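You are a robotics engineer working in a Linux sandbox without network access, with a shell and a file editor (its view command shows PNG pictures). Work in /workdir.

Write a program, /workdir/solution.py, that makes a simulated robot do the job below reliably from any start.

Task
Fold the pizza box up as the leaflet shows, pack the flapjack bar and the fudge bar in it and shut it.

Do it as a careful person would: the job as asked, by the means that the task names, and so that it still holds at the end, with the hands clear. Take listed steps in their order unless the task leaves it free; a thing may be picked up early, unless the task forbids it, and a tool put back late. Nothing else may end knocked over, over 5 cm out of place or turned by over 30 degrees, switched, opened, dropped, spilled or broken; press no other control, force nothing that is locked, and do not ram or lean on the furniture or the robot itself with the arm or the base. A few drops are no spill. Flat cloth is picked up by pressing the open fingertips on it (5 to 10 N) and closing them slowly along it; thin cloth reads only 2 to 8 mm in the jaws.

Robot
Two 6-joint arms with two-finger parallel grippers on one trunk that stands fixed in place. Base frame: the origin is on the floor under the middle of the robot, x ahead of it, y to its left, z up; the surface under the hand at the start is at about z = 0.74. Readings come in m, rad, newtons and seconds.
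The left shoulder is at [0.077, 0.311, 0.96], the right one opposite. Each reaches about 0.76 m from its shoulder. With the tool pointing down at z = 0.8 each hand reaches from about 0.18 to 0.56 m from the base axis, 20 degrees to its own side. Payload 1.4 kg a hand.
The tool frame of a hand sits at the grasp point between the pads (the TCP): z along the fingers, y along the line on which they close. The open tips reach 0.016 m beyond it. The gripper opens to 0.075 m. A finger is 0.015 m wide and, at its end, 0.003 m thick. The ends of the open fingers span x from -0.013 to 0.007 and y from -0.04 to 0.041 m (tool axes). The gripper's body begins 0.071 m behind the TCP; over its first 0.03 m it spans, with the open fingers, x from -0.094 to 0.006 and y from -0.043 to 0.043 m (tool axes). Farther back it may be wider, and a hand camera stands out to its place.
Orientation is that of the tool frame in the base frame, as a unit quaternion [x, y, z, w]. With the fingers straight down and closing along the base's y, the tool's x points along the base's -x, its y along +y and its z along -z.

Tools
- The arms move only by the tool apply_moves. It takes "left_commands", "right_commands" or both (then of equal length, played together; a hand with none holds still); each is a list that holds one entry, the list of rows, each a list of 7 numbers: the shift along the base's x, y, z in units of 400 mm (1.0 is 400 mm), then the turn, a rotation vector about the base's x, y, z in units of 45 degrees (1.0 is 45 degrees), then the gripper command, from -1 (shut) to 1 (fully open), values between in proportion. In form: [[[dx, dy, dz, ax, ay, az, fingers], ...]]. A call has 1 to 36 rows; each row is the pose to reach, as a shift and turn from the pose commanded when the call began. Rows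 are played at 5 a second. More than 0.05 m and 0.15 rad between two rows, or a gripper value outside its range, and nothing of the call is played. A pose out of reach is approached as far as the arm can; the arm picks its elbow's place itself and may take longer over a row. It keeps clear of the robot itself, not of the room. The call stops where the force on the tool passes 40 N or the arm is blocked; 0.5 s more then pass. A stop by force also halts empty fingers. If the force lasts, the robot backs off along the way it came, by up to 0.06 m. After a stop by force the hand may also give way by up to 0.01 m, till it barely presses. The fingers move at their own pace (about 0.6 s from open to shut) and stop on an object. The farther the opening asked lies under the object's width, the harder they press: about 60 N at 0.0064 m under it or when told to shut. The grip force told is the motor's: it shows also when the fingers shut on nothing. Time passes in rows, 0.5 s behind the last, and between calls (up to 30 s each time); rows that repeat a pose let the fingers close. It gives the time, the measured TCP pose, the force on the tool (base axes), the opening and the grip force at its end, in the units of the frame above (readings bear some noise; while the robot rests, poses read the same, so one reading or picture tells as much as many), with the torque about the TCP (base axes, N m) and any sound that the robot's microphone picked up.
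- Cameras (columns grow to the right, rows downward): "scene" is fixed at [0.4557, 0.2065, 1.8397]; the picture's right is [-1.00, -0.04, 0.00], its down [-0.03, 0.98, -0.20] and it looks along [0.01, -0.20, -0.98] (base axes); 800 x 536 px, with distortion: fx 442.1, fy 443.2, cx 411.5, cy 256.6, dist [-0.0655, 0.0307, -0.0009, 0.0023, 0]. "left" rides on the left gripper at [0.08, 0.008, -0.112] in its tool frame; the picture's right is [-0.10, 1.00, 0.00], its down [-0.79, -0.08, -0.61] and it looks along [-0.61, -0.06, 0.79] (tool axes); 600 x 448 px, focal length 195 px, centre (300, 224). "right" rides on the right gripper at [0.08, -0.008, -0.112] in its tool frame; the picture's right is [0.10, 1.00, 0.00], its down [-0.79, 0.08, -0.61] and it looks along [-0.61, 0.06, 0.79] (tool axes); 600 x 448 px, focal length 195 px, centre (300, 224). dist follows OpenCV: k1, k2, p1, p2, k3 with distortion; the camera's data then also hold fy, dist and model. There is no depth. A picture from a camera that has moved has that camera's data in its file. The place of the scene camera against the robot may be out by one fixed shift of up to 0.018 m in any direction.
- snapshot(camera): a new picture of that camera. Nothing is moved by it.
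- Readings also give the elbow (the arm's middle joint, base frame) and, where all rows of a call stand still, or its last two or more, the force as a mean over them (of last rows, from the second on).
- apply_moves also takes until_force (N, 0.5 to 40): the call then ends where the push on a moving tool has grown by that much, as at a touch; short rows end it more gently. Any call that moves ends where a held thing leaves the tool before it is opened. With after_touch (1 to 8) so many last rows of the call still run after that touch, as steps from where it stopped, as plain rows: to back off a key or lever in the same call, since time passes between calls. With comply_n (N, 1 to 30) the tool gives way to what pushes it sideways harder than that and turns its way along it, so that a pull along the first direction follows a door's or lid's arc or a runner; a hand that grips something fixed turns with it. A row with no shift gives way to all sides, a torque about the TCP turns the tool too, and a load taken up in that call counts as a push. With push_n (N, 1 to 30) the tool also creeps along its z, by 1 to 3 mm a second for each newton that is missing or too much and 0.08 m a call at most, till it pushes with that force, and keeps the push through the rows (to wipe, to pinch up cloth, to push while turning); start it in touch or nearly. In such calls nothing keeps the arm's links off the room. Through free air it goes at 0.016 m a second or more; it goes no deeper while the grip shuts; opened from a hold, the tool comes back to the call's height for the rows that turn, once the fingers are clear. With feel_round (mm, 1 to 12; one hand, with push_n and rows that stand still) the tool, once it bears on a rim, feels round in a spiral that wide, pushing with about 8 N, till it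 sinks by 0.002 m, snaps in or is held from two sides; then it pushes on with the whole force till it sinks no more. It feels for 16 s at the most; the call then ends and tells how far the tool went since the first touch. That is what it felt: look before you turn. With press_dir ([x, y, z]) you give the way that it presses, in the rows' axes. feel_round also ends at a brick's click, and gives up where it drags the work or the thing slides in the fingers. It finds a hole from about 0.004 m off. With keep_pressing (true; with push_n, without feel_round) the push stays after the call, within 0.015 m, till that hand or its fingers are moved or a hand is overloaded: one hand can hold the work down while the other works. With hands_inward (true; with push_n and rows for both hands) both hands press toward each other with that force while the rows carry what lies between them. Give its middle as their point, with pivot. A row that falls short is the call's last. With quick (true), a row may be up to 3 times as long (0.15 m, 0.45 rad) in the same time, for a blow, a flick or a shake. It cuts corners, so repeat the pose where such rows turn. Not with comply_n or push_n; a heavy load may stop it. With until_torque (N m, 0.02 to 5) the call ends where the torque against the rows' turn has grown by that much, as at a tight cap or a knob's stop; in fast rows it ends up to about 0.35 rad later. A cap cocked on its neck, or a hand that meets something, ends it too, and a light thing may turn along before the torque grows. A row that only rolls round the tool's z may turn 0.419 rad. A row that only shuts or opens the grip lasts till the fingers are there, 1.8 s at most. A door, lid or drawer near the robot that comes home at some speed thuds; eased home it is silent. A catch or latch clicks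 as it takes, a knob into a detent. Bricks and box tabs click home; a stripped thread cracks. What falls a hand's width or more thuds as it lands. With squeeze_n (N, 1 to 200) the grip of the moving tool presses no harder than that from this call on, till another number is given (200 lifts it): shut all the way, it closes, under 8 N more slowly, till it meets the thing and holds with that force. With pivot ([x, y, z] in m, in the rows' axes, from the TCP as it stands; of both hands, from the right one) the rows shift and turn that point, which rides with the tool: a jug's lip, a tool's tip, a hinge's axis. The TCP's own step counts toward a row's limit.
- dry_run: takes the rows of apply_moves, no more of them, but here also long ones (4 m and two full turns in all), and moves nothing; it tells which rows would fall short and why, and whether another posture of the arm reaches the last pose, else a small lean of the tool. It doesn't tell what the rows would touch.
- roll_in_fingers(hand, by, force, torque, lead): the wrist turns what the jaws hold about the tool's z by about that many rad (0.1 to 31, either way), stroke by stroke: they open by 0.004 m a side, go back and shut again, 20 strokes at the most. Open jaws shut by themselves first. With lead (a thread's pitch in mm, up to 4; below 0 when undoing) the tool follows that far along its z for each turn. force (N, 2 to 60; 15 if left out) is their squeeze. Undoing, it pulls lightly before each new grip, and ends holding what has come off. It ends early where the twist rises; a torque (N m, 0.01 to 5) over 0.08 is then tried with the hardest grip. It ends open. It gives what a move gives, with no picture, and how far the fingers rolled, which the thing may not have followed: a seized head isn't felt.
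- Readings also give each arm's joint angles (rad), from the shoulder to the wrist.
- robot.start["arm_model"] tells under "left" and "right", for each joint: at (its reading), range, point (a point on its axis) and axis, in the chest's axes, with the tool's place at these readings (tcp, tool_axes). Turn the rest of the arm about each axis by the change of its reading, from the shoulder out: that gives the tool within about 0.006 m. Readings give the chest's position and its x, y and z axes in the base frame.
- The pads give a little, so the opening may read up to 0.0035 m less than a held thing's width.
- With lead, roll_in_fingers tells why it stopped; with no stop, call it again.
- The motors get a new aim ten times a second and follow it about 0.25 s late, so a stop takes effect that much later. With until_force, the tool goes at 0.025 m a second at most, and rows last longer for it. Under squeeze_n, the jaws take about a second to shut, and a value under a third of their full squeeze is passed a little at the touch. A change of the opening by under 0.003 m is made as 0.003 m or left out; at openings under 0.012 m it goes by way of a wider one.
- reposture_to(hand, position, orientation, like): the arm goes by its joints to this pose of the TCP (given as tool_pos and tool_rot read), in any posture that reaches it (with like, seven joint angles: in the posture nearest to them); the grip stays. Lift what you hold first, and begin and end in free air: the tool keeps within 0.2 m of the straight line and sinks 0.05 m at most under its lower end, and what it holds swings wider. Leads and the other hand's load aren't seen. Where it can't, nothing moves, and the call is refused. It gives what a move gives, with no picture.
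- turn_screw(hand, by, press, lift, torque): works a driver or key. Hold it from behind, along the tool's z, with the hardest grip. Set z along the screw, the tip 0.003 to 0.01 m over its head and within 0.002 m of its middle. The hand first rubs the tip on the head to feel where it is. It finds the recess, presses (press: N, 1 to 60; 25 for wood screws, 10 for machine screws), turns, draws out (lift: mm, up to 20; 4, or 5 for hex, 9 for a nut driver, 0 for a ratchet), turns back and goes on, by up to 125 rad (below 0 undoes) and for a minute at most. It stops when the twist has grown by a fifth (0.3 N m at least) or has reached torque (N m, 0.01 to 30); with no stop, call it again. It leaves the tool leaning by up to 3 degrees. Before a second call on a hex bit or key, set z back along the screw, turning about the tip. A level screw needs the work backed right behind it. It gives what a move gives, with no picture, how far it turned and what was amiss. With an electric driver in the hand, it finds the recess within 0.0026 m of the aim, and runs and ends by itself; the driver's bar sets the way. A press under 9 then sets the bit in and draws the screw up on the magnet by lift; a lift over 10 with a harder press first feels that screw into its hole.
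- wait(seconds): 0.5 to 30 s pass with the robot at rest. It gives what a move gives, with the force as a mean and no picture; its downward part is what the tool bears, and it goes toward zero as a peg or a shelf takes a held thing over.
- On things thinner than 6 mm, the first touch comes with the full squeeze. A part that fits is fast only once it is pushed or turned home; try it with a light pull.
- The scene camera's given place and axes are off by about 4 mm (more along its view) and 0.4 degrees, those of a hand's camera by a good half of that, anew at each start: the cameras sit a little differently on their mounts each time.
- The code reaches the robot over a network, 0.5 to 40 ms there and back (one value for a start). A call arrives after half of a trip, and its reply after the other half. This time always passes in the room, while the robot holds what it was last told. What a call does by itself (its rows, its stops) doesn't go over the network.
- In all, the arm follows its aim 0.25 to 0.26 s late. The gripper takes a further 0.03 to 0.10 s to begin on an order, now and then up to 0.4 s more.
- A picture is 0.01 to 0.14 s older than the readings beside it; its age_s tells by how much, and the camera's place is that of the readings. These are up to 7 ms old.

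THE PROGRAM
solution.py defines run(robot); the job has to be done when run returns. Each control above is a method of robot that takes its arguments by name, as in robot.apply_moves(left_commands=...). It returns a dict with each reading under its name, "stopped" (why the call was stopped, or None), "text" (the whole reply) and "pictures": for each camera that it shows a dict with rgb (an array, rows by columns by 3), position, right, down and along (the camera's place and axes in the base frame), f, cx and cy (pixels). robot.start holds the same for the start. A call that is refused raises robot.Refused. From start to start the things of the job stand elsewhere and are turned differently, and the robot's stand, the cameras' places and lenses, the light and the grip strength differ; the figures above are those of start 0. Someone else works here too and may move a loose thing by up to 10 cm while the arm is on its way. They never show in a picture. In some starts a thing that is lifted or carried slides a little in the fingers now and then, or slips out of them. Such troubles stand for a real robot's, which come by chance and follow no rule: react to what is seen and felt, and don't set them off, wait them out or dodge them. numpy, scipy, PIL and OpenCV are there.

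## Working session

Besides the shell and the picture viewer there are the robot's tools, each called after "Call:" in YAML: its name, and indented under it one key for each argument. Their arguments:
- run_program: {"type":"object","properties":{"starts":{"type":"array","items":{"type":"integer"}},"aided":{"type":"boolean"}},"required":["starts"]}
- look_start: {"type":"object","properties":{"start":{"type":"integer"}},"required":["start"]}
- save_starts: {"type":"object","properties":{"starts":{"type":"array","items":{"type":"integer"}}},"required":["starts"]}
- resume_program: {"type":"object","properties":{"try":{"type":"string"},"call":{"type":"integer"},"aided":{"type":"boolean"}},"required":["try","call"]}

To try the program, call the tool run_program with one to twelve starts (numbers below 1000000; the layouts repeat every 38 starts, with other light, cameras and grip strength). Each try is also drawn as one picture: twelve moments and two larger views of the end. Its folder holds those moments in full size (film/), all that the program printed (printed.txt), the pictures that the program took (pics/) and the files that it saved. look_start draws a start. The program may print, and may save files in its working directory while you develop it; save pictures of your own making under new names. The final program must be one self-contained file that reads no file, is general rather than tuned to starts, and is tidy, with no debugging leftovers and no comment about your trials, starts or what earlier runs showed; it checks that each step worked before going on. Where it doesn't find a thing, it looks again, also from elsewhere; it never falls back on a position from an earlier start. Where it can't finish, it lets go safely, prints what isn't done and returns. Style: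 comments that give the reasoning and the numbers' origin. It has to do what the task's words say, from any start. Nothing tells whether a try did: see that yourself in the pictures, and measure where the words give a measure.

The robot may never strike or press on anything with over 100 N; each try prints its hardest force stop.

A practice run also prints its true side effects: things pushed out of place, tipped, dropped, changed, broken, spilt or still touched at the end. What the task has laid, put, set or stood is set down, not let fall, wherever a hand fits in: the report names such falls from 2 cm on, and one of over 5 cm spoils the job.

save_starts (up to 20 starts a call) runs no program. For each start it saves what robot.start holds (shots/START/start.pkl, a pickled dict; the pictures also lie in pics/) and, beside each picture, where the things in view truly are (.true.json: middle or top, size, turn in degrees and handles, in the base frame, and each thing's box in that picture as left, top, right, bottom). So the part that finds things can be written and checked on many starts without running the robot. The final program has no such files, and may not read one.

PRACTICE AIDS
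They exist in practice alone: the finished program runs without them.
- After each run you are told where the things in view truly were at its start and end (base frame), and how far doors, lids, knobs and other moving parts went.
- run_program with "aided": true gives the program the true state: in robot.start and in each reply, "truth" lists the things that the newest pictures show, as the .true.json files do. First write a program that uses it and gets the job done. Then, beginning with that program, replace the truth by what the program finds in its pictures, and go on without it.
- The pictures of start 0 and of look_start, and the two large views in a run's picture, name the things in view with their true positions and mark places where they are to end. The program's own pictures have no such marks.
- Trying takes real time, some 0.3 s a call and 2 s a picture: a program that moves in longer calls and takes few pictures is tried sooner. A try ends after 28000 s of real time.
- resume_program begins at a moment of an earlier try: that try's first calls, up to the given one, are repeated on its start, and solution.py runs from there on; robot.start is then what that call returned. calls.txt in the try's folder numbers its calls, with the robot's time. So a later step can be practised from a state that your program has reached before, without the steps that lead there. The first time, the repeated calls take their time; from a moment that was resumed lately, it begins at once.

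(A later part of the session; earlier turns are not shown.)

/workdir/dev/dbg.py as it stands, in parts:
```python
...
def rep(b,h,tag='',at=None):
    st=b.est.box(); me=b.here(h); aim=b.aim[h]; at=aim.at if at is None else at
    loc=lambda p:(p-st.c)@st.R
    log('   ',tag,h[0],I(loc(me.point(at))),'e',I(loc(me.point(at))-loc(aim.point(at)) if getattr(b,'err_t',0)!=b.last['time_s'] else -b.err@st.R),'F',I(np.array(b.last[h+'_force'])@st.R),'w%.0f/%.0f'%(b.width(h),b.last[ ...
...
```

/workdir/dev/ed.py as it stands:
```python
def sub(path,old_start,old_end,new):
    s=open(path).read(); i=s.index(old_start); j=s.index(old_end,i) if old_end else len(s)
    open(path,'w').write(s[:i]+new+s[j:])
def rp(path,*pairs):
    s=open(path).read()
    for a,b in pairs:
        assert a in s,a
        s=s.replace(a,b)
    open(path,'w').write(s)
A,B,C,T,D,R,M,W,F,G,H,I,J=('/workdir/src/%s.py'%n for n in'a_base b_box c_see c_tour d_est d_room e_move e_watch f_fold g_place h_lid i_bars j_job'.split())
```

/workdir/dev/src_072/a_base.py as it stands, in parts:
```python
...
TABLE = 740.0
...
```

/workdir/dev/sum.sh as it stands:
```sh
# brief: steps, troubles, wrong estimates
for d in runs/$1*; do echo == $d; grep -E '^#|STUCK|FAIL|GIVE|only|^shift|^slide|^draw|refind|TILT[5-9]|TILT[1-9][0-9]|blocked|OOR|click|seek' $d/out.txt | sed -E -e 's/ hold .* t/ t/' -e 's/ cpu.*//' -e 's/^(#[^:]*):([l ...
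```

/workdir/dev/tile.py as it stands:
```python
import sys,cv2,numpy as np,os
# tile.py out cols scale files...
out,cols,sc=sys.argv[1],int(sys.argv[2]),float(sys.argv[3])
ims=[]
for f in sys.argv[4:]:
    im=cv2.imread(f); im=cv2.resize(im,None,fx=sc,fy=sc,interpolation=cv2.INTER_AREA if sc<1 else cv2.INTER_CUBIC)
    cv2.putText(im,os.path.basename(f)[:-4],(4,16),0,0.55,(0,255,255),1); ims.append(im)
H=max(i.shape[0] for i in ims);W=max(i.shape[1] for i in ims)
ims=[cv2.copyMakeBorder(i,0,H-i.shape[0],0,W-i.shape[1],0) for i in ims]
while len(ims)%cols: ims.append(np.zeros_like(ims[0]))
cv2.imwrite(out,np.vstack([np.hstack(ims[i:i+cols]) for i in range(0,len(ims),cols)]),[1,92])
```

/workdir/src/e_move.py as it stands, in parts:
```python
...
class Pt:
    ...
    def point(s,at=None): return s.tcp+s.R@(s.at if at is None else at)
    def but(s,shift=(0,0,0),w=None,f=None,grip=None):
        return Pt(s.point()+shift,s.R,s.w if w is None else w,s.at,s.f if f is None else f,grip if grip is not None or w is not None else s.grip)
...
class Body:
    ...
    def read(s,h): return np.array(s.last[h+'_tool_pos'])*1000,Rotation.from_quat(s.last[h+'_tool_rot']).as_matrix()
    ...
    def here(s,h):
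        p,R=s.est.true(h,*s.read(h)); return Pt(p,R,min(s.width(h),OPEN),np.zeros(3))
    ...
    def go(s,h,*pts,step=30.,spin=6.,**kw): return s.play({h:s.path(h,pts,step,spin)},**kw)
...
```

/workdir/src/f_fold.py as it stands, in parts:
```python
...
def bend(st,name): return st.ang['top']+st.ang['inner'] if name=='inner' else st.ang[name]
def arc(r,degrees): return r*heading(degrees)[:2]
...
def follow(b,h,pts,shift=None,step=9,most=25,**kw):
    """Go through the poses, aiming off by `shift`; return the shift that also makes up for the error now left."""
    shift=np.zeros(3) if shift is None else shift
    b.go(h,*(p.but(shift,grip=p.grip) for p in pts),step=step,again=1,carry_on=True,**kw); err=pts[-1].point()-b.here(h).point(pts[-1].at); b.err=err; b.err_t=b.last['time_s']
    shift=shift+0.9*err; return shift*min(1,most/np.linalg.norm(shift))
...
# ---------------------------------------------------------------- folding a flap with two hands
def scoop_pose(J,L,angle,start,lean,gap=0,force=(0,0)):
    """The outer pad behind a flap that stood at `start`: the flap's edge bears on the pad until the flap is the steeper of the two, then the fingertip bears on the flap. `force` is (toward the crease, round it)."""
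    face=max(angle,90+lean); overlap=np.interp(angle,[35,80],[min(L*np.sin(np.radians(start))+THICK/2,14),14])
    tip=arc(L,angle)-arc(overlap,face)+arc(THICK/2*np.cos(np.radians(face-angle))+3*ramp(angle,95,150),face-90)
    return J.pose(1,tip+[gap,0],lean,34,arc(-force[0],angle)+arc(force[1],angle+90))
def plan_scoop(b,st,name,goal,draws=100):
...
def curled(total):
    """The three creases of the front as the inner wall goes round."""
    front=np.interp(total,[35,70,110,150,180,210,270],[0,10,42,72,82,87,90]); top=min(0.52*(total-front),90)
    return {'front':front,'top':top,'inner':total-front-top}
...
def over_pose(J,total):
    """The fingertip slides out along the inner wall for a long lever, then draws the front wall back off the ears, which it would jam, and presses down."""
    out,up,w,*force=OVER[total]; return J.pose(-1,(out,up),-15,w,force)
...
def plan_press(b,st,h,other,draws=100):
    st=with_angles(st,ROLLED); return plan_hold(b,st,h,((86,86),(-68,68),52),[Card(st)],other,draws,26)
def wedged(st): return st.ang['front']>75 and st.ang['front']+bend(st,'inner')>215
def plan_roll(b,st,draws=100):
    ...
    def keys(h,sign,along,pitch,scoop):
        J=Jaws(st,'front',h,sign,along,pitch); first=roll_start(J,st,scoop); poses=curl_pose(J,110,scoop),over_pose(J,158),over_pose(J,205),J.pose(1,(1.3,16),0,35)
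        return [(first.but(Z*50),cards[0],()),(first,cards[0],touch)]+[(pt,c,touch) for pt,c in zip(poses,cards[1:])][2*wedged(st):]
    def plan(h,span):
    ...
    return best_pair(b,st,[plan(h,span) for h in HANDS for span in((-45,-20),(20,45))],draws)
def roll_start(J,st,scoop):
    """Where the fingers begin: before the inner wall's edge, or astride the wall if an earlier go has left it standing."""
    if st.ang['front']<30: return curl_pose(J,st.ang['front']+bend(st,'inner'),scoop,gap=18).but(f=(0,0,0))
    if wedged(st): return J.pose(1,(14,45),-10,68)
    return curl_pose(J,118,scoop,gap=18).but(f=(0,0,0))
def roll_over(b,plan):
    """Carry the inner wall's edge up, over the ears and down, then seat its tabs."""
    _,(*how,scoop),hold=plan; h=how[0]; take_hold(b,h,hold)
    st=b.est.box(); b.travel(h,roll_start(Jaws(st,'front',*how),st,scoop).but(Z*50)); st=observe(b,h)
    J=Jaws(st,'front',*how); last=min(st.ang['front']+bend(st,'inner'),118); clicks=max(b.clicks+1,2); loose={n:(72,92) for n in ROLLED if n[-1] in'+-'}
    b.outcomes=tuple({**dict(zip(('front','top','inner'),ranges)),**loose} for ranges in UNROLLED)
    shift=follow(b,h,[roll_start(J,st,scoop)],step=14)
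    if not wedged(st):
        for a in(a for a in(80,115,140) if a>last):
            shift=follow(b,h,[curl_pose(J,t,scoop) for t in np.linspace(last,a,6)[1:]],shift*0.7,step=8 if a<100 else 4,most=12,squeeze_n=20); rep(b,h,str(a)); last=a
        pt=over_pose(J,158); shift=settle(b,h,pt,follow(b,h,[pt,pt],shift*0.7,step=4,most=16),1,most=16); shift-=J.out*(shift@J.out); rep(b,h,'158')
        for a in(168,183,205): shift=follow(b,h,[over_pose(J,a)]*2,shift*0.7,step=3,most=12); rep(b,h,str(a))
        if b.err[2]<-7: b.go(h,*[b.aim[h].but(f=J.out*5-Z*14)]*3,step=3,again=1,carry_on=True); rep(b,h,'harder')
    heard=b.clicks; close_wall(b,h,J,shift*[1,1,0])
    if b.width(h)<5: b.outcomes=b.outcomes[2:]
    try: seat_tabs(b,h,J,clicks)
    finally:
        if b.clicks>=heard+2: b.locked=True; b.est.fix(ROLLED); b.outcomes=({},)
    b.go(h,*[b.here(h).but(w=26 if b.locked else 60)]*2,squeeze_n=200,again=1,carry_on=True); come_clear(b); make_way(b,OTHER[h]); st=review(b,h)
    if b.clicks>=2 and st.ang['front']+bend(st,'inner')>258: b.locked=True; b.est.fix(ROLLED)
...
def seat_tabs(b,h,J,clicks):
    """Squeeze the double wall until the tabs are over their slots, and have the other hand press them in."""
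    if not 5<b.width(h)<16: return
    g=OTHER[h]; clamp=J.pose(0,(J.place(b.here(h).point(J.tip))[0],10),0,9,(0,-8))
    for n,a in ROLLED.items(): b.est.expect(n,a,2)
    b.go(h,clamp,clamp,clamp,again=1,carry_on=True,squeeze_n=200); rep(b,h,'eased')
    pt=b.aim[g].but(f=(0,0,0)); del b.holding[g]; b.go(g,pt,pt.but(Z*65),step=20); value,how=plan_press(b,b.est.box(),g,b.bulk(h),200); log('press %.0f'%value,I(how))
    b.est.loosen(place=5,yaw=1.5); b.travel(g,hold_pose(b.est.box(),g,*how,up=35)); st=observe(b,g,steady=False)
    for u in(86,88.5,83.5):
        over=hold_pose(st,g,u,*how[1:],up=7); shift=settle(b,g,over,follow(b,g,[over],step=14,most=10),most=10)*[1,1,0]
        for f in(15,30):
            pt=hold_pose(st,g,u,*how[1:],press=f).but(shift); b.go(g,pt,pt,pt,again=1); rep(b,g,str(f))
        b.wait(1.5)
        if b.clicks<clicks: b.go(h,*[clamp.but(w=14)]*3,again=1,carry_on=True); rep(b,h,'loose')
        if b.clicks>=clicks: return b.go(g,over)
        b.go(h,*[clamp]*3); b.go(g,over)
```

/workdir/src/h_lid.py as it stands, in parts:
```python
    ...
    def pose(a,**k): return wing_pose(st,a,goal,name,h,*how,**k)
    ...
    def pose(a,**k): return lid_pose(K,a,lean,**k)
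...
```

```bash
cd /workdir; grep -n "^def hold_pose" -A22 src/f_fold.py; sed -n 148,150p src/f_fold.py; for d in runs/080_start*; do echo "${d##*_}: $(grep -h '^press\|^    15 \|^    30 \|^    eased\|click' $d/out.txt | sed 's/ F [^ ]*//; s/ w[0-9]*\/[0-9]*//; s/^ *//; s/!!.*click.*/CLICK/; s/ |//; s/ side.*//; s/ fear.*//' | head -8 | tr '\n' ';' | cut -c1-330)"; done
```

```text
99:def hold_pose(st,h,u,v,z,tilt,side,roll,up=0,press=0):
100-    """Shut fingertips on the card, or a little apart on the front wall's rim, which then lies between them."""
101-    p=st.c+st.R@[u,v,THICK]; R=leaning(h,p,tilt,side,roll)
102-    return Pt(p+Z*(z+up),R,3*(z>0),TIP-X*10*ramp(R[2,0],-0.1,0.1),-Z*press)
103-def plan_hold(b,st,h,patch,cards,other,draws=100,press=18):
104-    """The best way for a hand to press somewhere on the patch (range of u, range of v, height). A hold that it has already is kept if it will do."""
105-    *spans,z=patch; touch=('front','top','inner','fear+','fear-','flap') if z else ('base','back','lid','front')
106-    def score(u,v,*lean):
107-        pt=hold_pose(st,h,u,v,z,*lean,press=press); m=rate(b,h,[(pt,cards[0],touch)],other); tilt=np.hypot(*lean[:2])
108-        if m>-15: m=min(m,rate(b,h,[(pt,c,touch) for c in cards[1:]]+[(pt.but(Z*(35 if z else 65),f=(0,0,0)),cards[0],())],other if z else None))
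109-        return m-0.05*tilt-0.25*max(tilt-24,0)-0.01*abs(lean[2])-0.02*abs(v-np.mean(spans[1]))+min(b.room.on_table(pt.point())-20,0)
110-    now=b.holding.get(h)
111-    if now and now[2]==z and all(lo<=x<=hi for x,(lo,hi) in zip(now,spans)) and score(*now[:2],*now[3:])>4: return score(*now[:2],*now[3:]),now
112-    value,(u,v,*lean)=search(score,*spans,(-30,40),(-30,30),(-100,100),draws=2*draws)
113-    return value,[u,v,z,*lean]
114-def best_pair(b,st,options,draws):
115-    """The best way to share the work: (score, working hand's arguments, holding hand's). Each option is a plan for the working hand: its score, its arguments, its key poses from where the work begins, and the patch to be held."""
116-    best=(-np.inf,None,None)
117-    for value,how,keys,patch in sorted(options,key=lambda f:-f[0]-2*(OTHER[f[1][0]] in b.holding)):
118-        if value<-15 and best[1] is None: best=(value,how,None)
119-        if value<max(best[0],-15) or best[0]>10: continue
120-        h=how[0]; q0,q1=(inverse(h,p.tcp,p.R) for p in(rest_pose(h),keys[0][0]))
121-        other=np.r_[b.bulk(h,*(k[0] for k in keys)),obstacle(*(arm_balls(h,q0+(q1-q0)*t,OPEN) for t in(0.4,0.7)))]
    over=hold_pose(st,g,*how,up=7); shift=follow(b,g,[over],step=14,most=10)
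    if rim: shift=settle(b,g,over,shift,most=10)
    pt=hold_pose(st,g,*how,press=14 if rim else 18).but(shift*[1,1,0]); b.holding[g]=how; b.go(g,pt,pt,pt,again=1); rep(b,g,'hold')
start1: eased l 90,54,4 e -1,9,-8 ;press 9 86,-52,52,7,25,-6;15 r 84,-51,54 e -5,5,-1 top=65 inner=115;CLICK;30 r 82,-50,47 e -7,7,-8 top=81 inner=99;
start10: eased l 90,51,4 e 0,6,-7 inner=121;press 8 86,-45,52,12,26,-10;15 r 84,-46,57 e -1,-5,3 top=61 inner=118;CLICK;30 r 81,-45,52 e -4,-4,-3 top=83 inner=97;
start11: 
start12: eased l 89,55,2 e -1,10,-9 ;press 11 86,-55,52,-3,23,20;15 r 84,-55,56 e -2,0,2 top=63 inner=116;CLICK;30 r 81,-53,51 e -5,2,-3 top=82 inner=98;
start13: eased l 88,23,3 e 0,3,-8 inner=121;press 7 86,-68,52,17,17,-56;15 r 82,-68,53 e -3,-2,-1 ;CLICK;30 r 76,-67,43 e -8,-1,-11 top=85 inner=95;
start14: eased l 89,43,5 e 1,0,-6 ;press 10 86,-55,52,3,26,8;15 r 80,-60,71 e 0,0,0 ;30 r 76,-53,48 e -10,3,-6 top=79 inner=101;CLICK;
start15: eased l 91,52,1 e -1,7,-10 ;press 12 86,-41,52,2,19,7;15 r 82,-39,54 e -9,8,0 top=72 inner=108;CLICK;30 r 79,-36,46 e -12,11,-9 top=82 inner=98;
start17: eased l 89,35,3 e 0,0,-9 ;press 5 86,-61,52,9,28,6;15 r 83,-59,55 e -5,2,0 TILT1;30 r 80,-57,49 e -7,5,-6 TILT1;CLICK;
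start3: eased l 91,51,5 e 0,6,-7 top=58 inner=121;press 4 86,-56,52,16,29,3;15 r 82,-54,51 e -5,6,-3 top=60 TILT1;30 r 77,-55,69 e 0,0,0 inner=120 TILT1;15 r 78,-57,69 e 0,0,0 top=61;CLICK;30 r 78,-53,47 e -15,1,-8 top=80 inner=100;
start4: eased l 89,58,3 e -2,13,-9 ;press 6 86,-55,52,10,24,-11;15 r 84,-56,55 e 5,-8,0 top=60 inner=118;CLICK;30 r 80,-55,48 e 0,-7,-6 top=81 inner=98;
start5: eased l 94,53,2 e 2,8,-9 inner=121 B430,-183,74;press 9 86,-51,52,5,30,2;15 r 79,-54,75 e 0,0,0 top=60 inner=119;30 r 58,-50,43 e 0,0,0 ;15 r 87,-48,54 e -3,-1,-1 top=61;CLICK;30 r 85,-47,47 e -6,0,-7 top=80 inner=100;
start8: eased l 89,55,5 e -1,10,-7 ;press 11 86,-57,52,-2,20,0;15 r 69,-59,36 e -19,-2,-18 top=67 inner=112;30 r 61,-60,28 e -26,-3,-27 top=71 inner=108;15 r 94,-66,87 e 10,-10,33 top=70 inner=110;30 r 66,-65,50 e -18,-10,-5 ;15 r 63,-59,29 e -21,-1,-26 inner=116;30 r 59,-59,25 e -25,-2,-30 ;
```

```bash
cd /workdir; cat > /tmp/e2.py <<'EOF'
exec(open('/workdir/dev/ed.py').read())
rp(F,("def scoop_pose(J,L,angle,start,lean,gap=0,force=(0,0)):","def scoop_pose(J,L,angle,start,lean,gap=0,force=(0,0),w=34):"),
("return J.pose(1,tip+[gap,0],lean,34,arc(","return J.pose(1,tip+[gap,0],lean,w,arc("),
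("[2*wedged(st):]","[2*curled_up(st):]"),
("def wedged(st):","def curled_up(st): return bend(st,'inner')>75\ndef wedged(st):"),
('''    """Where the fingers begin: before the inner wall's edge, or astride the wall if an earlier go has left it standing."""
''','''    """Where the fingers begin: before the inner wall's edge, or astride the front if an earlier go has left it curled."""
    if curled_up(st): return upright_pose(J,st.ang['front'],st.ang['front'],scoop,gap=16)
'''),
("    if wedged(st): return J.pose(1,(14,45),-10,68)\n",""),
("def roll_start(",'''def upright_pose(J,front,start,scoop,**kw):
    """The outer pad stands the front wall up; the curled inner wall, 58 mm long, passes between the jaws."""
    return scoop_pose(J,53,front,start,max(scoop,-28),w=70,**kw)
def roll_start('''),
('''    if not wedged(st):
        for a in(a for a in(80''','''    if curled_up(st):
        now=st.ang['front']; shift=follow(b,h,[upright_pose(J,a,now,scoop,force=(0,2)) for a in np.linspace(now,90,7)],shift*0.7,step=5,most=12,squeeze_n=20); rep(b,h,'upright')
    else:
        for a in(a for a in(80'''),
('''        for a in(168,183,205): shift=follow(b,h,[over_pose(J,a)]*2,shift*0.7,step=3,most=12); rep(b,h,str(a))
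        if b.err[2]<-7:''','''    for a in(168,183,205)[2*curled_up(st):]: shift=follow(b,h,[over_pose(J,a)]*2,shift*0.7,step=3,most=12); rep(b,h,str(a))
    if b.err[2]<-7:'''),
("for u in(86,88.5,83.5):","for u in(88.5,91.5,86,90):"),
("b.go(g,pt,pt,pt,again=1); rep(b,g,str(f))","b.go(g,pt,pt,pt,again=2,carry_on=True); rep(b,g,str(f))\n            if b.here(g).point(pt.at)[2]<TABLE+40: break"),
("        b.go(h,*[clamp]*3); b.go(g,over)","        b.go(h,*[clamp]*3,again=2,carry_on=True); b.go(g,b.here(g).but(Z*(over.point()[2]-b.here(g).point(over.at)[2])),over,again=2,carry_on=True)"),
("((86,86),(-68,68),52)","((88,88),(-68,68),52)"))
EOF
python3 /tmp/e2.py; sh dev/sum.sh 080_start11; grep -v '^  v.*/[0-9]*  *$' runs/080_start11/out.txt | sed -n '/^#turn bear+/,$p' | cut -c1-170 | head -50
```

```text
== runs/080_start11
#pinch side+ 13r t30;#pinch side- 11r t72;#crease side+ 11l t113;OOR left other arm;STUCK an arm cannot follow its way;#crease side+ 15l t130;#crease side- 12r t168; v22r FAIL 0.48/63 side-=83 fear-=-1 bear-=-1 ERR side-:87~9 fear-:-21~14 bear-;STUCK the box is not as expected;refind 0.85 384,-176,40 {'side-': (np.float64(69.74932113458992), 105), 'fear-':;turn bear+ only -5;shift 383,-176,40 -> 365,-155,15;turn bear+ only 1;#turn bear+ 1l t276; v30l FAIL 0.37/75 ;STUCK the box is not as expected;refind 0.76 364,-156,15 {};#turn bear+ 1l t340; v34l FAIL 0.37/83 ;STUCK the box is not as expected;refind 0.75 364,-160,15 {};#turn bear+ -0l t393; v38l FAIL 0.40/83 ;STUCK the box is not as expected;refind 0.76 364,-160,15 {};#turn bear+ -2l t446;#crease side- 15r t489;GIVE UP turn bear+;
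Not done: turn bear+, and what follows it.
#turn bear+ 1:l,19,-33,-31,27,0,21 hold 113,-42,0,4,16,15 t276 cpu131
    hold r 106,-45,-3 e -6,-3,-6 F 1,0,18 w0/44 | 
STUCK the box is not as expected
refind 0.76 364,-156,15 {}
@8 340.3
#turn bear+ 1:l,20,-33,-31,25,0,19 hold 80,-53,0,-3,6,-6 t340 cpu151
    hold r 75,-55,-2 e -4,-1,-5 F 5,0,17 w0/44 | 
STUCK the box is not as expected
refind 0.75 364,-160,15 {}
@9 393.4
#turn bear+ -0:l,21,-30,-26,25,0,18 hold 109,-2,0,8,20,-7 t393 cpu168
    hold r 103,-5,-3 e -6,-3,-5 F 3,-1,20 w0/38 | 
STUCK the box is not as expected
refind 0.76 364,-160,15 {}
@10 446.5
#turn bear+ -2:l,11,-7,100,28,0,13 hold 104,-20,0,2,8,-14 t446 cpu186
    hold r 98,-21,-2 e -6,0,-5 F 5,0,18 w0/38 | 
    at50 l -127,73,31 e 1,8,-4 F -1,5,0 w0/40 | side+=86 bear+=25
    at160 l -97,88,38 e -46,25,6 F -12,11,3 w0/40 | front=2 back=-6 lid=4 side+=100 bear+=38 B378,-148,8 TILT2
  v43l  0.85/143 front=0 back=-0 lid=0 side+=82 bear+=18 
@11 488.8
#crease side- 15:r,-1,25,0,-13 hold -75,22,0,23,3,-34 t489 cpu190
    hold l -80,27,-1 e -5,5,-4 F -1,4,22 w0/43 | 
    at130 r 23,-62,32 e -2,2,-2 F -5,-2,3 w34/1 | side-=127
    8 r 24,-54,26 e -5,5,0 F 2,-7,7 w34/2 | side-=139 fear-=-9 bear-=-9
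    held r 24,-54,25 e -5,5,-1 F 1,-6,8 w34/1 | fear-=-12 bear-=-12
  v48r  0.95/72 side-=83 fear-=-1 bear-=-1 ERR fear-:-21~12 bear-:-21~13
  v49r  0.85/84  ERR bear-:-14~9
  v50r  0.84/91  ERR bear-:-5~4
GIVE UP turn bear+
```

```bash
cd /workdir; sed -n '/^# -* .*ear/,/^# -* the front wall/p' src/f_fold.py; cat src/g_place.py
```

```text
# ---------------------------------------------------------------- the ears
SHUT=BALLS[BALLS[:,4]!=0]
EAR_ARM=45.
def ear_touch(st,name,angle,h,tilt,side,roll,low,twist,lead):
    """Shut fingers against the outer face of an ear: the fingertip's place, the tool's axes, the way to push, and where on the ear they bear (from its crease, above the side's)."""
    su,sv=(1 if name[0]=='f' else -1),(1 if name[-1]=='+' else -1); F,t=with_angles(st,{name:angle}).frames()[name]; push=unit(F[:,2]*[1,1,0])
    R=rot(cross(push,Z),lead)@rot(Z,su*sv*twist*(70-angle))@leaning(h,st.c+st.R@[88.2*su,86.6*sv,0],tilt,side,roll)
    L=(SHUT[:,:3]-TIP+4*X)@R.T@F; r=SHUT[:,3]; along,up=EAR_ARM+su*L[:,0],low+sv*L[:,1]
    deep=np.where((along<60+0.7*r)&(up<51+0.7*r),L[:,2]+r,-99); i=deep.argmax(); soft=np.exp((deep-deep[i])/1.5)
    return t+F@[(88.2+EAR_ARM)*su,(86.6+low)*sv,-deep[i]-THICK/2],R,push,soft@along/soft.sum(),soft@up/soft.sum(),deep[i]
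def ear_pose(st,name,angle,*how,gap=0,up=0,push=0):
    p,R,n=ear_touch(st,name,angle,*how)[:3]; p[2]=max(p[2],TABLE+12)
    return Pt(p-n*gap+Z*up,R,0,TIP-4*X,n*push)
def plan_ear(b,st,name,goal=142,draws=100):
    touch=(name,'base','back','front'); start=st.ang[name]; stages=[a for a in(15,65,110,goal) if a>start]; cards=[Card(with_angles(st,{name:a})) for a in(start,*stages)]
    def keys(*how): return [(ear_pose(st,name,start,*how,gap=9,up=60),cards[0],()),(ear_pose(st,name,start,*how,gap=4),cards[0],touch),*((ear_pose(st,name,a,*how),c,touch) for a,c in zip(stages,cards[1:]))]
    def tipping(*how):
        """A push high on the ear and near its crease tips the side wall. Early in the sweep that jams the ear's corner on the floor, late it bends the wall back out."""
        bear=np.array([ear_touch(st,name,a,*how)[3:] for a in(max(start,10),130)])
        return [16*(start<45),6]@np.maximum(bear[:,1]/np.maximum(bear[:,0],10)-0.45,0)+0.25*np.maximum(bear[:,2]-12,0).sum()
    def plan(h):
        score,how=search(lambda *x:rate(b,h,keys(h,*x))-tipping(h,*x)-0.04*np.hypot(*x[:2]),(-20,45),(-35,35),(-100,100),(11,28),(0,0.9),(0,25),draws=draws*3//2)
        return score,[h]+how,keys(h,*how),RIM if st.ang['front']>60 else ((-125,60) if name[0]=='f' else (-60,125),(-65,65),0)
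    return best_pair(b,st,[plan(h) for h in HANDS],draws)
def fold_ear(b,name,plan,goal,seconds):
    """Sweep an ear round to `goal` with shut fingers, while the other hand holds the box."""
    _,how,hold=plan; h=how[0]; side=PANELS[name][0]; take_hold(b,h,hold)
    st=b.est.box(); b.travel(h,ear_pose(st,name,st.ang[name],*how,gap=9,up=60)); st=observe(b,h); start=last=st.ang[name]
    def pose(a,**k): return ear_pose(st,name,a,*how,**k)
    b.outcomes=({name:(start-10,125),**({} if b.locked else {side:(st.ang[side]-13,st.ang[side]+5)})},)
    shift=follow(b,h,[pose(start,gap=9,up=60),pose(start,gap=9,up=3)],step=14,most=10)
    for end in(a for a in(50,goal) if a>start):
        rows=[pose(a,push=0.5+1.5*max(a,0)/140,up=np.interp(a,[0,70,140],[0,4,-1])) for a in np.linspace(last,end,int((end-last)/10)+2)]
        shift=follow(b,h,rows,shift*0.7,step=15,most=10); last=end; rep(b,h,'at%d'%end)
        if np.linalg.norm(b.err)>22: break
    else: settle(b,h,rows[-1],shift,most=12); b.wait(seconds); rep(b,h,'held')
    back=min(last-45,80); b.go(h,*(pose(a,push=1) for a in(140,120,100) if a<last-10),pose(back,gap=3,up=3),pose(back,gap=3,up=62),step=14,again=1,carry_on=True)
    review(b,h)
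# ---------------------------------------------------------------- the front wall
# ---------------------------------------------------------------- moving the box about
SIDES=('side+','side-')
def wall_pose(st,name,h,sign,along,pitch,slant,w=30,up=0):
    """The jaws astride a standing wall, 17 mm down from its top."""
    a=st.ang[name]; return Jaws(st,name,h,sign,along,pitch).pose(0,arc(36,a)+[0,up],a-90+slant,w)
def handles(st): return [n for n in SIDES if st.ang[n]>50]
def plan_shift(b,st,goal,draws=100):
    """The best grip on a side wall for the way to the goal, or for as much of it as one grip can do."""
    here=place_of(st); best=(-np.inf,)
    for part in(1,0.7,0.45,0.25):
        states=[st,placed(st,here+way(here,goal)*part)]; cards=[Card(s) for s in states]
        def score(name,*how):
            keys=[(wall_pose(s,name,*how,up=up),c,(name,)) for up in(0,45) for s,c in zip(states,cards)]
            return rate(b,how[0],keys)-0.05*abs(how[3])-0.25*abs(how[4])-0.03*abs(how[2])
        value,how=search(score,handles(st),list(HANDS),[1,-1],(-55,55),(-45,45),(-15,20),draws=2*draws)
        best=max(best,(min(value,3)+part,how,part),key=lambda f:f[0])
        if value>3: break
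    return best
def drag(b,h,start,end,press,above=14):
    """Come down from `above`, and slide the fingertips along with this press. Returns how far they went."""
    shift=follow(b,h,[start.but(Z*above)],step=14); push=(0.55*unit(end.point()-start.point())-Z)*press
    down=start.but(shift*0.7,f=-Z*press); b.go(h,down,down,step=6); before=b.here(h).point(start.at); rep(b,h,'on')
    last=end.but(shift*0.7,f=push); b.go(h,down.but(f=push),last,last,step=12); moved=b.here(h).point(start.at)-before; rep(b,h,'dragged')
    b.go(h,end.but(Z*5),end.but(Z*60),step=14); return moved
def plan_slide(b,st,goal,draws=100):
    """The flat blank is slid by the middle of its area, 65 mm behind the middle of the floor, so that it hardly turns."""
    there=placed(st,[*goal[:2],place_of(st)[2]]); cards=[Card(st),Card(there)]
    def score(h,u,v,*lean):
        keys=[(hold_pose(s,h,u,v,0,*lean,up=up),c,('base','back')) for up in(0,50) for s,c in zip((st,there),cards)]
        return rate(b,h,keys)-0.05*np.hypot(*lean[:2])-0.01*abs(lean[2])-0.1*np.hypot(u+65,v)
    return *search(score,list(HANDS),(-120,0),(-50,50),(-20,45),(-30,30),(-100,100),draws=2*draws),there
def slide_blank(b,goal):
    value,(h,u,v,*lean),there=plan_slide(b,b.est.box(),goal); log('slide',I(place_of(b.est.box())),'->',I(goal),'%.0f'%value,h,I([u,v,*lean]))
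    if value<-8: raise Stuck('no hand can slide the blank')
    make_way(b,OTHER[h]); b.travel(h,hold_pose(b.est.box(),h,u,v,0,*lean,up=60)); st=observe(b,h)
    b.outcomes=({},); moved=drag(b,h,*(hold_pose(s,h,u,v,0,*lean) for s in(st,there)),9)
    b.est.locate(place_of(st)+moved*[1,1,0],12); review(b,h)
def shift_box(b,goal):
    """Slide the box to the goal by a side wall."""
    if not handles(b.est.box()): return slide_blank(b,goal)
    for _ in range(4):
        st=b.est.box()
        if np.linalg.norm(way(place_of(st),goal)*[1,1,3])<20: return
        value,how,part=plan_shift(b,st,goal); h=how[1]; log('shift',I(place_of(st)),'->',I(goal),fmt((value,how)),how[0],part)
        if value<-8: raise Stuck('no hand can take the box by a wall')
        make_way(b,OTHER[h]); let_go(b,h); b.travel(h,wall_pose(st,*how,w=45,up=45))
        st=observe(b,h); here=place_of(st); change=way(here,goal)*part; grasp=wall_pose(st,*how); shut=grasp.but(w=0)
        b.go(h,wall_pose(st,*how,w=45,up=45),grasp,step=14,free=True); b.play({h:between(grasp,shut,4)+[shut]*3},squeeze_n=12); rep(b,h,'grasp')
        states=[placed(st,here+change*t) for t in np.linspace(0,1,int(np.linalg.norm(change*[1,1,4])/14)+2)]
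        b.outcomes=({},); arrived=b.play({h:[wall_pose(s,*how,w=0,up=4) for s in states]+[wall_pose(states[-1],*how,w=0)]*2}); rep(b,h,'there')
        end=states[-1] if arrived else min(states,key=lambda s:np.linalg.norm(wall_pose(s,*how).tcp-b.here(h).tcp))
        b.go(h,wall_pose(end,*how,w=30),wall_pose(end,*how,w=45,up=45),step=12,squeeze_n=200,again=1,carry_on=True)
        b.est.locate(place_of(end),7); review(b,h)
def rim_points(st):
    """Points along all edges of the card, in the box's own frame."""
    F=frames(st.ang); return np.array([F[NAMES[int(i)]][1]+F[NAMES[int(i)]][0][:,:2]@(u,v) for i,u,v,_,_ in SAMP[::4]])
def elbow_room(b,points,place):
    """How far (mm) the card at this place keeps from the chest, the leaflet and each bar, and from hanging too far over the table's edge."""
    P=points@rot(Z,place[2]).T+[*place[:2],TABLE]; solid=beyond(P,b.room.solids()).min(0); edge=b.room.on_table(P)
    return np.r_[solid-[10,20,10,10][:len(solid)],edge.min()+65,edge[points[:,0]>-95].min()+25]
def find_place(b,st,step,now):
    """A place to which the box can be slid and where the step has more room than `now`. The likeliest places are tried first."""
    here=place_of(st); points=rim_points(st); tight=np.minimum(elbow_room(b,points,here)-3,0); best=(now+4,None); tried=[]
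    places=PLACES if handles(st) else PLACES[PLACES[:,2]==60]*[1,1,0]+here*Z
    for place in places[np.argsort(step.unease(places)+(0.01 if handles(st) else 0.1)*np.linalg.norm((places-here)*[1,1,2],axis=1))]:
        if any(np.linalg.norm((place-p)*[1,1,2.5])<38 for p in tried+[here]) or elbow_room(b,points,place).min()<0: continue
        if any((elbow_room(b,points,here+way(here,place)*t)<tight).any() for t in(0.5,0.25,0.75,0.12,0.37,0.62,0.87)): continue
        tried.append(place); best=max(best,(step.plan(b,placed(st,place),70)[0],place),key=lambda f:f[0])
        if best[0]>=step.good+3*(len(tried)<5) and best[1] is not None or len(tried)>=16: break
    log('  places',len(tried),'best %.0f'%best[0])
    return best[1]
PLACES=np.stack(np.meshgrid(np.arange(320,581,15.),np.arange(-230,71,15.),np.arange(15,126,7.5)),-1).reshape(-1,3)
def unease(u,middle,spread):
    """Ranks places by how far the box's point `u` along its length, and its heading, are from the middle of a region where the planners find most room."""
    def rank(places):
        a=np.radians(places[:,2]); return (((places+u*np.c_[np.cos(a),np.sin(a),0*a]-middle)/spread)**2).sum(1)
    return rank
FOR_TRAY,FOR_WINGS,FOR_LID=unease(0,(415,-70,75),(45,110,40)),unease(-240,(365,-150,55),(40,70,28)),unease(0,(430,-50,90),(80,120,15))
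```

```bash
cd /workdir; head -3 runs/080_start11/out.txt | cut -c1-200; python3 dev/tile.py view/a.jpg 3 0.75 runs/080_start11/film/0[05]*.png runs/080_start11/v0{22,29,30,42}*.jpg
```

```text
survey 1 blan 0.91 392,-180,40 leaf 1.75 514,-325,-54 flap 0.69 508,132,144 fudg 0.66 604,-4,54
  v1s none 0.92/133 B389,-167,39 
  v2l  0.84/179  
```

View /workdir/view/a.jpg

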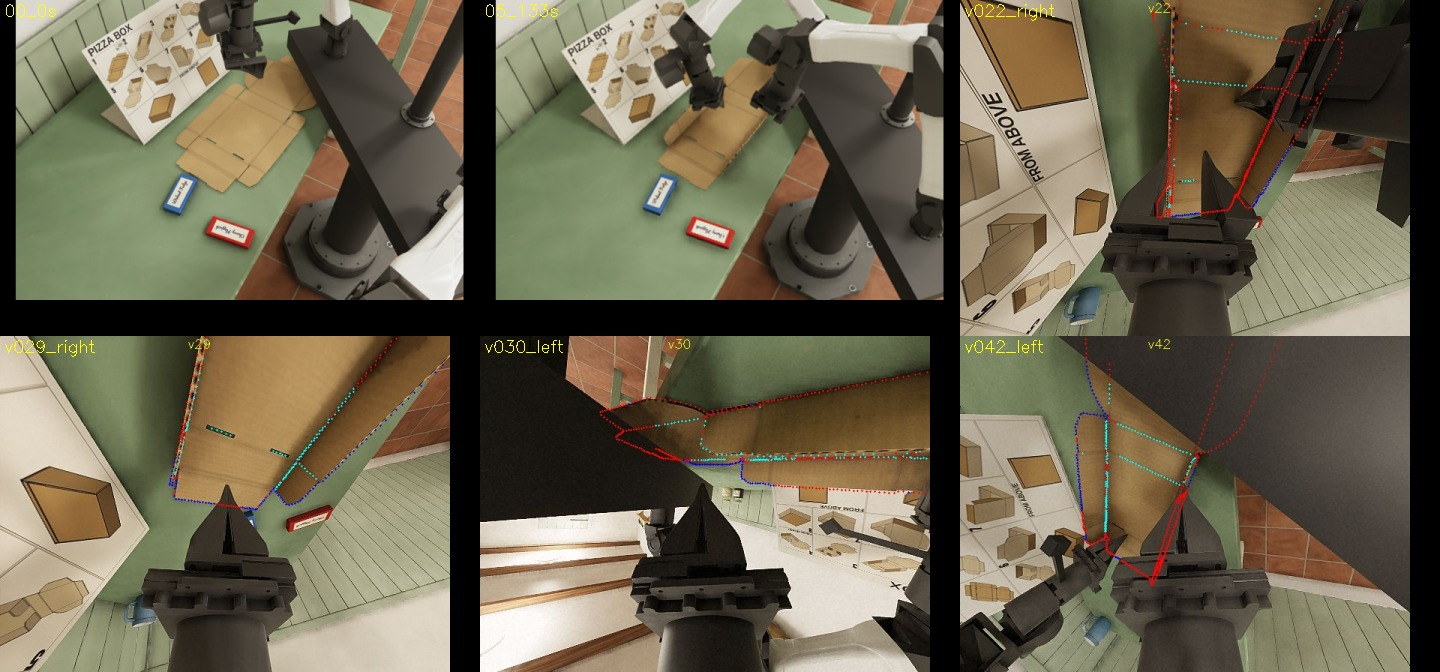

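```bash
cd /workdir; cat src/i_bars.py; cat dev/off.py; ls -t dev | head -30 | tr '\n' ' '; nproc
```

```text
# ---------------------------------------------------------------- the bars
def bar_pose(place,floor,h,sign,along,pitch,slant,w,up=0):
    """The jaws across a bar that lies at (x, y, heading), the lower fingertip 3 mm above what it lies on."""
    a=heading(place[2]); y=cross(Z,a)*sign; R=rot(a,slant)@rot(y,pitch)@np.array([cross(y,-Z),y,-Z]).T
    low=(SHUT[:,:3]@R[2]+SHUT[:,4]*BAR[1]/2*R[2,1]-SHUT[:,3]).min(); at=np.array([-2.,0,9])
    return Pt([*(place[:2]+a[:2]*along),floor+3-low+at@R[2]+up],R,w,at)
def in_box(st,place):
    """A place in the room as seen in the box's frame."""
    return np.array([*((np.array([*place[:2],0])-st.c)@st.R)[:2],place[2]-place_of(st)[2]])
def in_room(st,spot): return np.array([*(st.c+st.R@[*spot[:2],0])[:2],spot[2]+place_of(st)[2]])
def bar_rim(place,wider=0):
    """Points round a bar's outline at the table's height."""
    corners=np.array(rectangle(BAR[0],BAR[1]+2*wider)[0]); P=np.linspace(corners,np.roll(corners,1,0),5).reshape(-1,2)
    return np.c_[P,0*P[:,0]]@rot(Z,place[2]).T+[*place[:2],TABLE]
def to_walls(spot):
    """The least distance from a bar in the box to a wall; the rolled front takes 10 mm off the floor."""
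    P=bar_rim(spot); return min(82-P[:,0].max(),87+P[:,0].min(),85-abs(P[:,1]).max())
def free_slots(b):
    """Places for a bar, side by side with the other one, with 12 mm between them for a finger. 34 mm off the middle leaves as much room to the wall."""
    def free(spot): return all(beyond(bar_rim(spot,12),block([*p[:2],TABLE],p[2],BAR/2)).min()>0 for p in b.packed.values())
    slots=([(*arc(off,a)-[2,0],a+90) for off in(34,39,44)] for a in(0,90,180,270))
    return [spot for row in slots for spot in list(filter(free,row))[:1]]
def plan_bar(b,st,name,draws=100):
    card=Card(st); lies=np.array(b.room.bars[name],float); slots=free_slots(b); floor=TABLE+THICK
    def score(h,slot,flip,*how):
        goal=in_room(st,slot)+[0,0,flip]; m=np.inf
        for pt,touch in((bar_pose(lies,TABLE,h,*how,OPEN),('base','lid','back')),(bar_pose(goal,floor,h,*how,60),('base',)),(bar_pose(goal,floor,h,*how,60,up=75),()),(bar_pose(lies,TABLE,h,*how,OPEN,up=40),())):
            m=min(m,b.spare(h,pt,card,touch,bar=name))
            if m<-15: break
        return min(m,8)-0.04*abs(how[2])-0.3*abs(how[3])-0.15*abs(how[1])
    return max((search(score,[h],slots,[0,180],[1,-1],(-25,25),(-60,60),(-12,12),draws=2*draws) for h in HANDS),key=lambda f:f[0])
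def note_bar(b,name,place):
    """Book a bar as packed if it lies well inside the box and leaves room for the other one."""
    spot=in_box(b.est.box(),place); b.room.bars.pop(name,None); b.packed[name]=spot
    if to_walls(spot)<5 or len(b.packed)<2 and not free_slots(b): del b.packed[name]; b.room.bars[name]=place
def seek_bar(b,name):
    """Look for a bar with the scene camera, then with a hand's camera where it was last."""
    for g in HANDS: make_way(b,g)
    def views():
        yield from scene_views(b)
        for place in filter(np.any,[b.room.bars.get(name,0),place_of(b.est.box())]):
            h=min(HANDS,key=lambda h:abs(shoulder(h)[1]-place[1])); go_to_view(b,h,np.array([*place[:2],TABLE])); yield b.look(h); make_way(b,h)
    for vw in views():
        score,*place=find_bar(vw,name); log('seek',name,'%.2f'%score,I(place),tbar(name))
        if score>0.42: return note_bar(b,name,place)
    raise Stuck('the %s bar was not found'%name)
def draw_poses(place,h,along,bearing,far,low,*lean):
    """Shut fingers 5 mm behind a bar's far side, their tips `low` above the table, and the same after a pull of `far` mm. `along` counts toward the shoulder."""
    p=np.array([*place[:2],TABLE]); a,n=(v*np.sign(v@(p-shoulder(h))) for v in(heading(place[2]),heading(place[2]+90))); R=leaning(h,p,*lean)
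    L=(SHUT[:,:3]-TIP)@R.T; r=SHUT[:,3]; z=low-(L[:,2]-r).min(); behind=(r-L@n)[z+L[:,2]-r<BAR[2]].max()+BAR[1]/2+5
    return [Pt(p-a*along+n*behind+Z*z-rot(Z,bearing)@n*d,R,0) for d in(0,far)]
def plan_draw(b,st,name,draws=100):
    """A bar pulled a little toward its near end swings into line with the arm, which suits the grasp."""
    card=Card(st); lies=np.array(b.room.bars[name],float); rim=(rim_points(st)@st.R.T+st.c)*[1,1,0]+Z*TABLE; middle=np.array([*lies[:2],TABLE])
    def score(h,along,bearing,far,low,*lean):
        start,end=draw_poses(lies,h,along,bearing,far,low,*lean); m=min(b.spare(h,pt,card,(),bar=name) for pt in(start,end,start.but(Z*30)))
        if m>-15: m=min(m,*(b.spare(h,start.but((end.tcp-start.tcp)*t),card,(),bar=name) for t in(0.25,0.5,0.75)))
        if m<-15: return m
        P=middle+np.outer([0.25,0.5,0.75],end.tcp-start.tcp); free=min(cdist(P,rim).min(),beyond(P,b.room.solids(name)).min(),b.room.on_table(P).min())-62
        return min(m,6)+0.3*min(free,0)-0.08*np.linalg.norm((P[-1]-shoulder(h))[:2])-0.2*abs(along-7)-0.06*abs(bearing)-0.5*low+48
    return max((search(score,[h],(-10,35),(-30,30),(60,140),(0,8),(15,62),(-35,35),(-112,112),draws=3*draws) for h in HANDS),key=lambda f:f[0])
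def draw_bar(b,name):
    """Hook a bar that is too far off for a grasp, and pull it nearer."""
    value,(h,*how)=plan_draw(b,b.est.box(),name); log('draw %.0f'%value,h,I(how)); make_way(b,OTHER[h]); let_go(b,h)
    b.travel(h,draw_poses(b.room.bars[name],h,*how)[0].but(Z*45))
    if sight_bar(b,h,name): b.room.bars[name]+=drag(b,h,*draw_poses(b.room.bars[name],h,*how),1.5,24)*[0.7,0.7,0]; b.outcomes=({},); seek_bar(b,name)
def sight_bar(b,h,name):
    """Measure the bar's place from the hand above it. False if it has been moved, so that the plan no longer holds."""
    score,*place=find_bar(b.look(h),name); lies=np.array(b.room.bars[name],float); log('bar %.2f'%score,I(place),I(lies),tbar(name))
    if score<0.42: seek_bar(b,name); return False
    change=way(lies,place); change[2]=(change[2]+90)%180-90; b.room.bars[name]=lies+change
    return np.linalg.norm(change*[1,1,2])<30
def pack_bar(b,name):
    """Take a bar across its width with 5 N, which leaves no dent, and set it down in the box."""
    plan=plan_bar(b,b.est.box(),name); log(fmt(plan))
    if plan[0]<0.5 and b.tries['pack the '+name]<4: return draw_bar(b,name)
    h,slot,flip,*how=plan[1]; make_way(b,OTHER[h]); let_go(b,h); lies=np.array(b.room.bars[name],float)
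    def pick(w,**k): return bar_pose(lies,TABLE,h,*how,w,**k)
    def put(w,**k): return bar_pose(in_room(b.est.box(),slot)+[0,0,flip],TABLE+THICK,h,*how,w,**k)
    def held(): return abs(b.width(h)-BAR[1])<7
    def carry(*pts,step=14): return b.go(h,*(pt.but(grip=30) for pt in pts),step=step) and held()
    b.travel(h,pick(OPEN,up=60))
    if not sight_bar(b,h,name): return
    lies=b.room.bars[name]
    shift=follow(b,h,[pick(OPEN,up=25)],step=14); follow(b,h,[pick(OPEN)],shift*0.8,step=10); rep(b,h,'down')
    b.go(h,pick(54),step=5); b.go(h,*[pick(48).but(grip=30)]*6,squeeze_n=5); rep(b,h,'grip'); del b.room.bars[name]
    try:
        if held() and carry(pick(48,up=100)) and carry(*b.route(h,put(48,up=100))[1],step=30):
            observe(b,h); carry(put(48,up=75),put(48,up=12),put(48,up=-3),put(48,up=-3),step=10); rep(b,h,'set')
    except Stuck as why: log('pack:',why)
    if held() and b.here(h).point(b.aim[h].at)[2]>TABLE+32:
        b.outcomes=({},); carry(b.aim[h].but(Z*max(TABLE+110-b.aim[h].point()[2],0)),pick(48,up=100),pick(48,up=-3),pick(48,up=-3)); rep(b,h,'back')
    b.go(h,*[b.aim[h].but(w=max(b.width(h),60))]*2,step=12,squeeze_n=200,again=1,carry_on=True)
    b.go(h,b.aim[h].but(Z*max(TABLE+95-b.aim[h].point()[2],0)),step=12,again=1,carry_on=True); b.room.bars[name]=lies
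    vw=b.look(h); b.est.see(vw); score,*place=find_bar(b.est.view(h,vw.pic,vw.tool),name); log('bar %.2f'%score,I(in_box(b.est.box(),place)),I(slot),tbar(name))
    if score>0.42: note_bar(b,name,place)
    else: seek_bar(b,name)
import pickle,glob,json,sys,time
exec(''.join(open(f).read() for f in sorted(glob.glob('/workdir/src/[a-y]_*.py'))))
np.set_printoptions(suppress=True,linewidth=200,precision=1)
I=lambda v:','.join('%.0f'%x for x in np.ravel(v))
log=lambda *a:None
LAY=pickle.load(open('/workdir/dev/layouts.pkl','rb')); LAY[14]['edge']=(0,175); LAY[29]['edge']=(-45,172); LAY[34]['edge']=(-45,122); LAY[27]['edge']=(-45,125)
class R0: pass
def body(k):
    r=R0(); r.start=pickle.load(open(f'/workdir/shots/{k}/start.pkl','rb')); b=Body(r); L=LAY[k]; b.room=Room(L['edge'],L['leaf'],dict(L['bars']))
    b.est.x[:2]=L['box'][:2]; b.est.x[5]=np.radians(L['box'][2]); b.aim={h:rest_pose(h) for h in HANDS}; return b
def fmt(r): return '%.0f:'%r[0]+','.join(x[0] if isinstance(x,str) else I(x) for x in r[1])
def at(place,ang={}): return State([*place[:2],TABLE],rot(Z,place[2]),ang)
def load(path):
    b=Body.__new__(Body); d,e,aim=pickle.load(open('/workdir/runs/'+path+'.pkl','rb')); b.__dict__.update(d)
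    r=Room.__new__(Room); r.__dict__.update(b.room); b.room=r
    b.est=Belief.__new__(Belief); b.est.__dict__.update(e); b.aim={}
    for h,a in aim.items(): b.aim[h]=Pt.__new__(Pt); b.aim[h].__dict__.update(a)
    return b
def why(b,h,pt,card,touch=None,other=None,bar=None):
    "what limits a pose"
    q=inverse(h,pt.tcp,pt.R); P=arm_balls(h,q,pt.w); q=b.est.joints(h,pt.tcp,pt.R); m=150*(np.minimum(q-Q_LOW,Q_HIGH-q)-[0.05,0.05,0,0.1,0.15,0.1])
    out={'j%d'%(m.argmin()+1):m.min(),'elbow':150*(2.45-q[2]),'reach':2*(502-span(q))}
    gaps=card.gaps(P)-CARD_MARGIN; table=P[:,2]-TABLE-RADII-10*~SOFT
    if touch is not None:
        for n in touch: gaps[NAMES.index(n),SOFT]=np.inf
        table[DEPTH<25]=np.inf
    i,j=np.unravel_index(gaps.argmin(),gaps.shape); out['%s@%d'%(NAMES[i],DEPTH[j])]=gaps.min(); out['table@%d'%DEPTH[table.argmin()]]=table.min()
    solid=(beyond(P,b.room.solids(bar))-RADII[:,None]).min(0)-[14,20,6,6][:len(b.room.solids(bar))]; out[['chest','leaf','bar','bar'][solid.argmin()]]=solid.min()
    if other is not None: out['other']=min(apart(P,other)-6,apart(arm_balls(h,q+pressing(h,q,pt),pt.w),other)-10)
    if np.linalg.norm(pt.f)>5: out['lag']=500*(MOST_LAG-abs(pressing(h,q,pt)[1]))
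    return ' '.join('%s:%.0f'%(k,v) for k,v in sorted(out.items(),key=lambda f:f[1])[:2])
dbg.py e.py last.sh call.py step.sh t34.py t33.py off.py t32.py pairs2.pkl t31b.py pairs.pkl t31.py src_072 solution_072.py t30.py t29.py dry.py t28.py t27.py t26.py bench.py src_069 t25.py t24.py sh.sh sum.sh undef.py map0.log map0.pkl 2
```

```bash
cd /workdir; grep -v '^  v.*/[0-9]*  *$' runs/080_start10/out.txt | sed -n '/^#pack the fudge/,$p' | cut -c1-150 | head -40; grep -l "take_step\|next_step" dev/*.py
```

```text
#pack the fudge 0  t1099 cpu153
-20:l,-2,39,180,0,-1,11,-57,-4
draw -3 left 7,9,65,0,53,-30,-99
bar 0.61 724,48,172 732,36,174 true 717,48,748,-7,0
    on l 37,-270,1 e 3,5,-9 F 2,6,3 w0/42 | 
    dragged l 97,-262,2 e -1,2,-8 F -1,-5,-1 w0/42 | 
seek fudge 0.64 732,80,148 true 730,83,748,-32,0
  v100l  0.77/137  ERR flap:66~3
@29 1120.0
#pack the fudge 0  t1120 cpu156
-18:l,-2,39,180,0,-1,-2,-56,3
draw -1 left 7,-30,97,0,49,-22,-83
bar 0.39 736,84,146 732,80,148 true 730,83,748,-32,0
seek fudge 0.64 732,80,148 true 730,83,748,-32,0
@30 1129.7
#pack the fudge 0  t1130 cpu159
-14:l,-2,39,180,180,-1,3,-54,-2
draw -2 left 7,-17,70,0,57,13,-40
bar 0.41 732,84,146 732,80,148 true 730,83,748,-32,0
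seek fudge 0.64 732,80,148 true 730,83,748,-32,0
@31 1141.3
#pack the fudge 0  t1141 cpu161
-12:l,-2,39,180,180,-1,17,-52,5
bar 0.38 728,80,150 732,80,148 true 730,83,748,-32,0
seek fudge 0.64 732,80,148 true 730,83,748,-32,0
GIVE UP pack the fudge
dev/dbg.py
dev/dry.py
dev/solution_072.py
dev/t34.py
```

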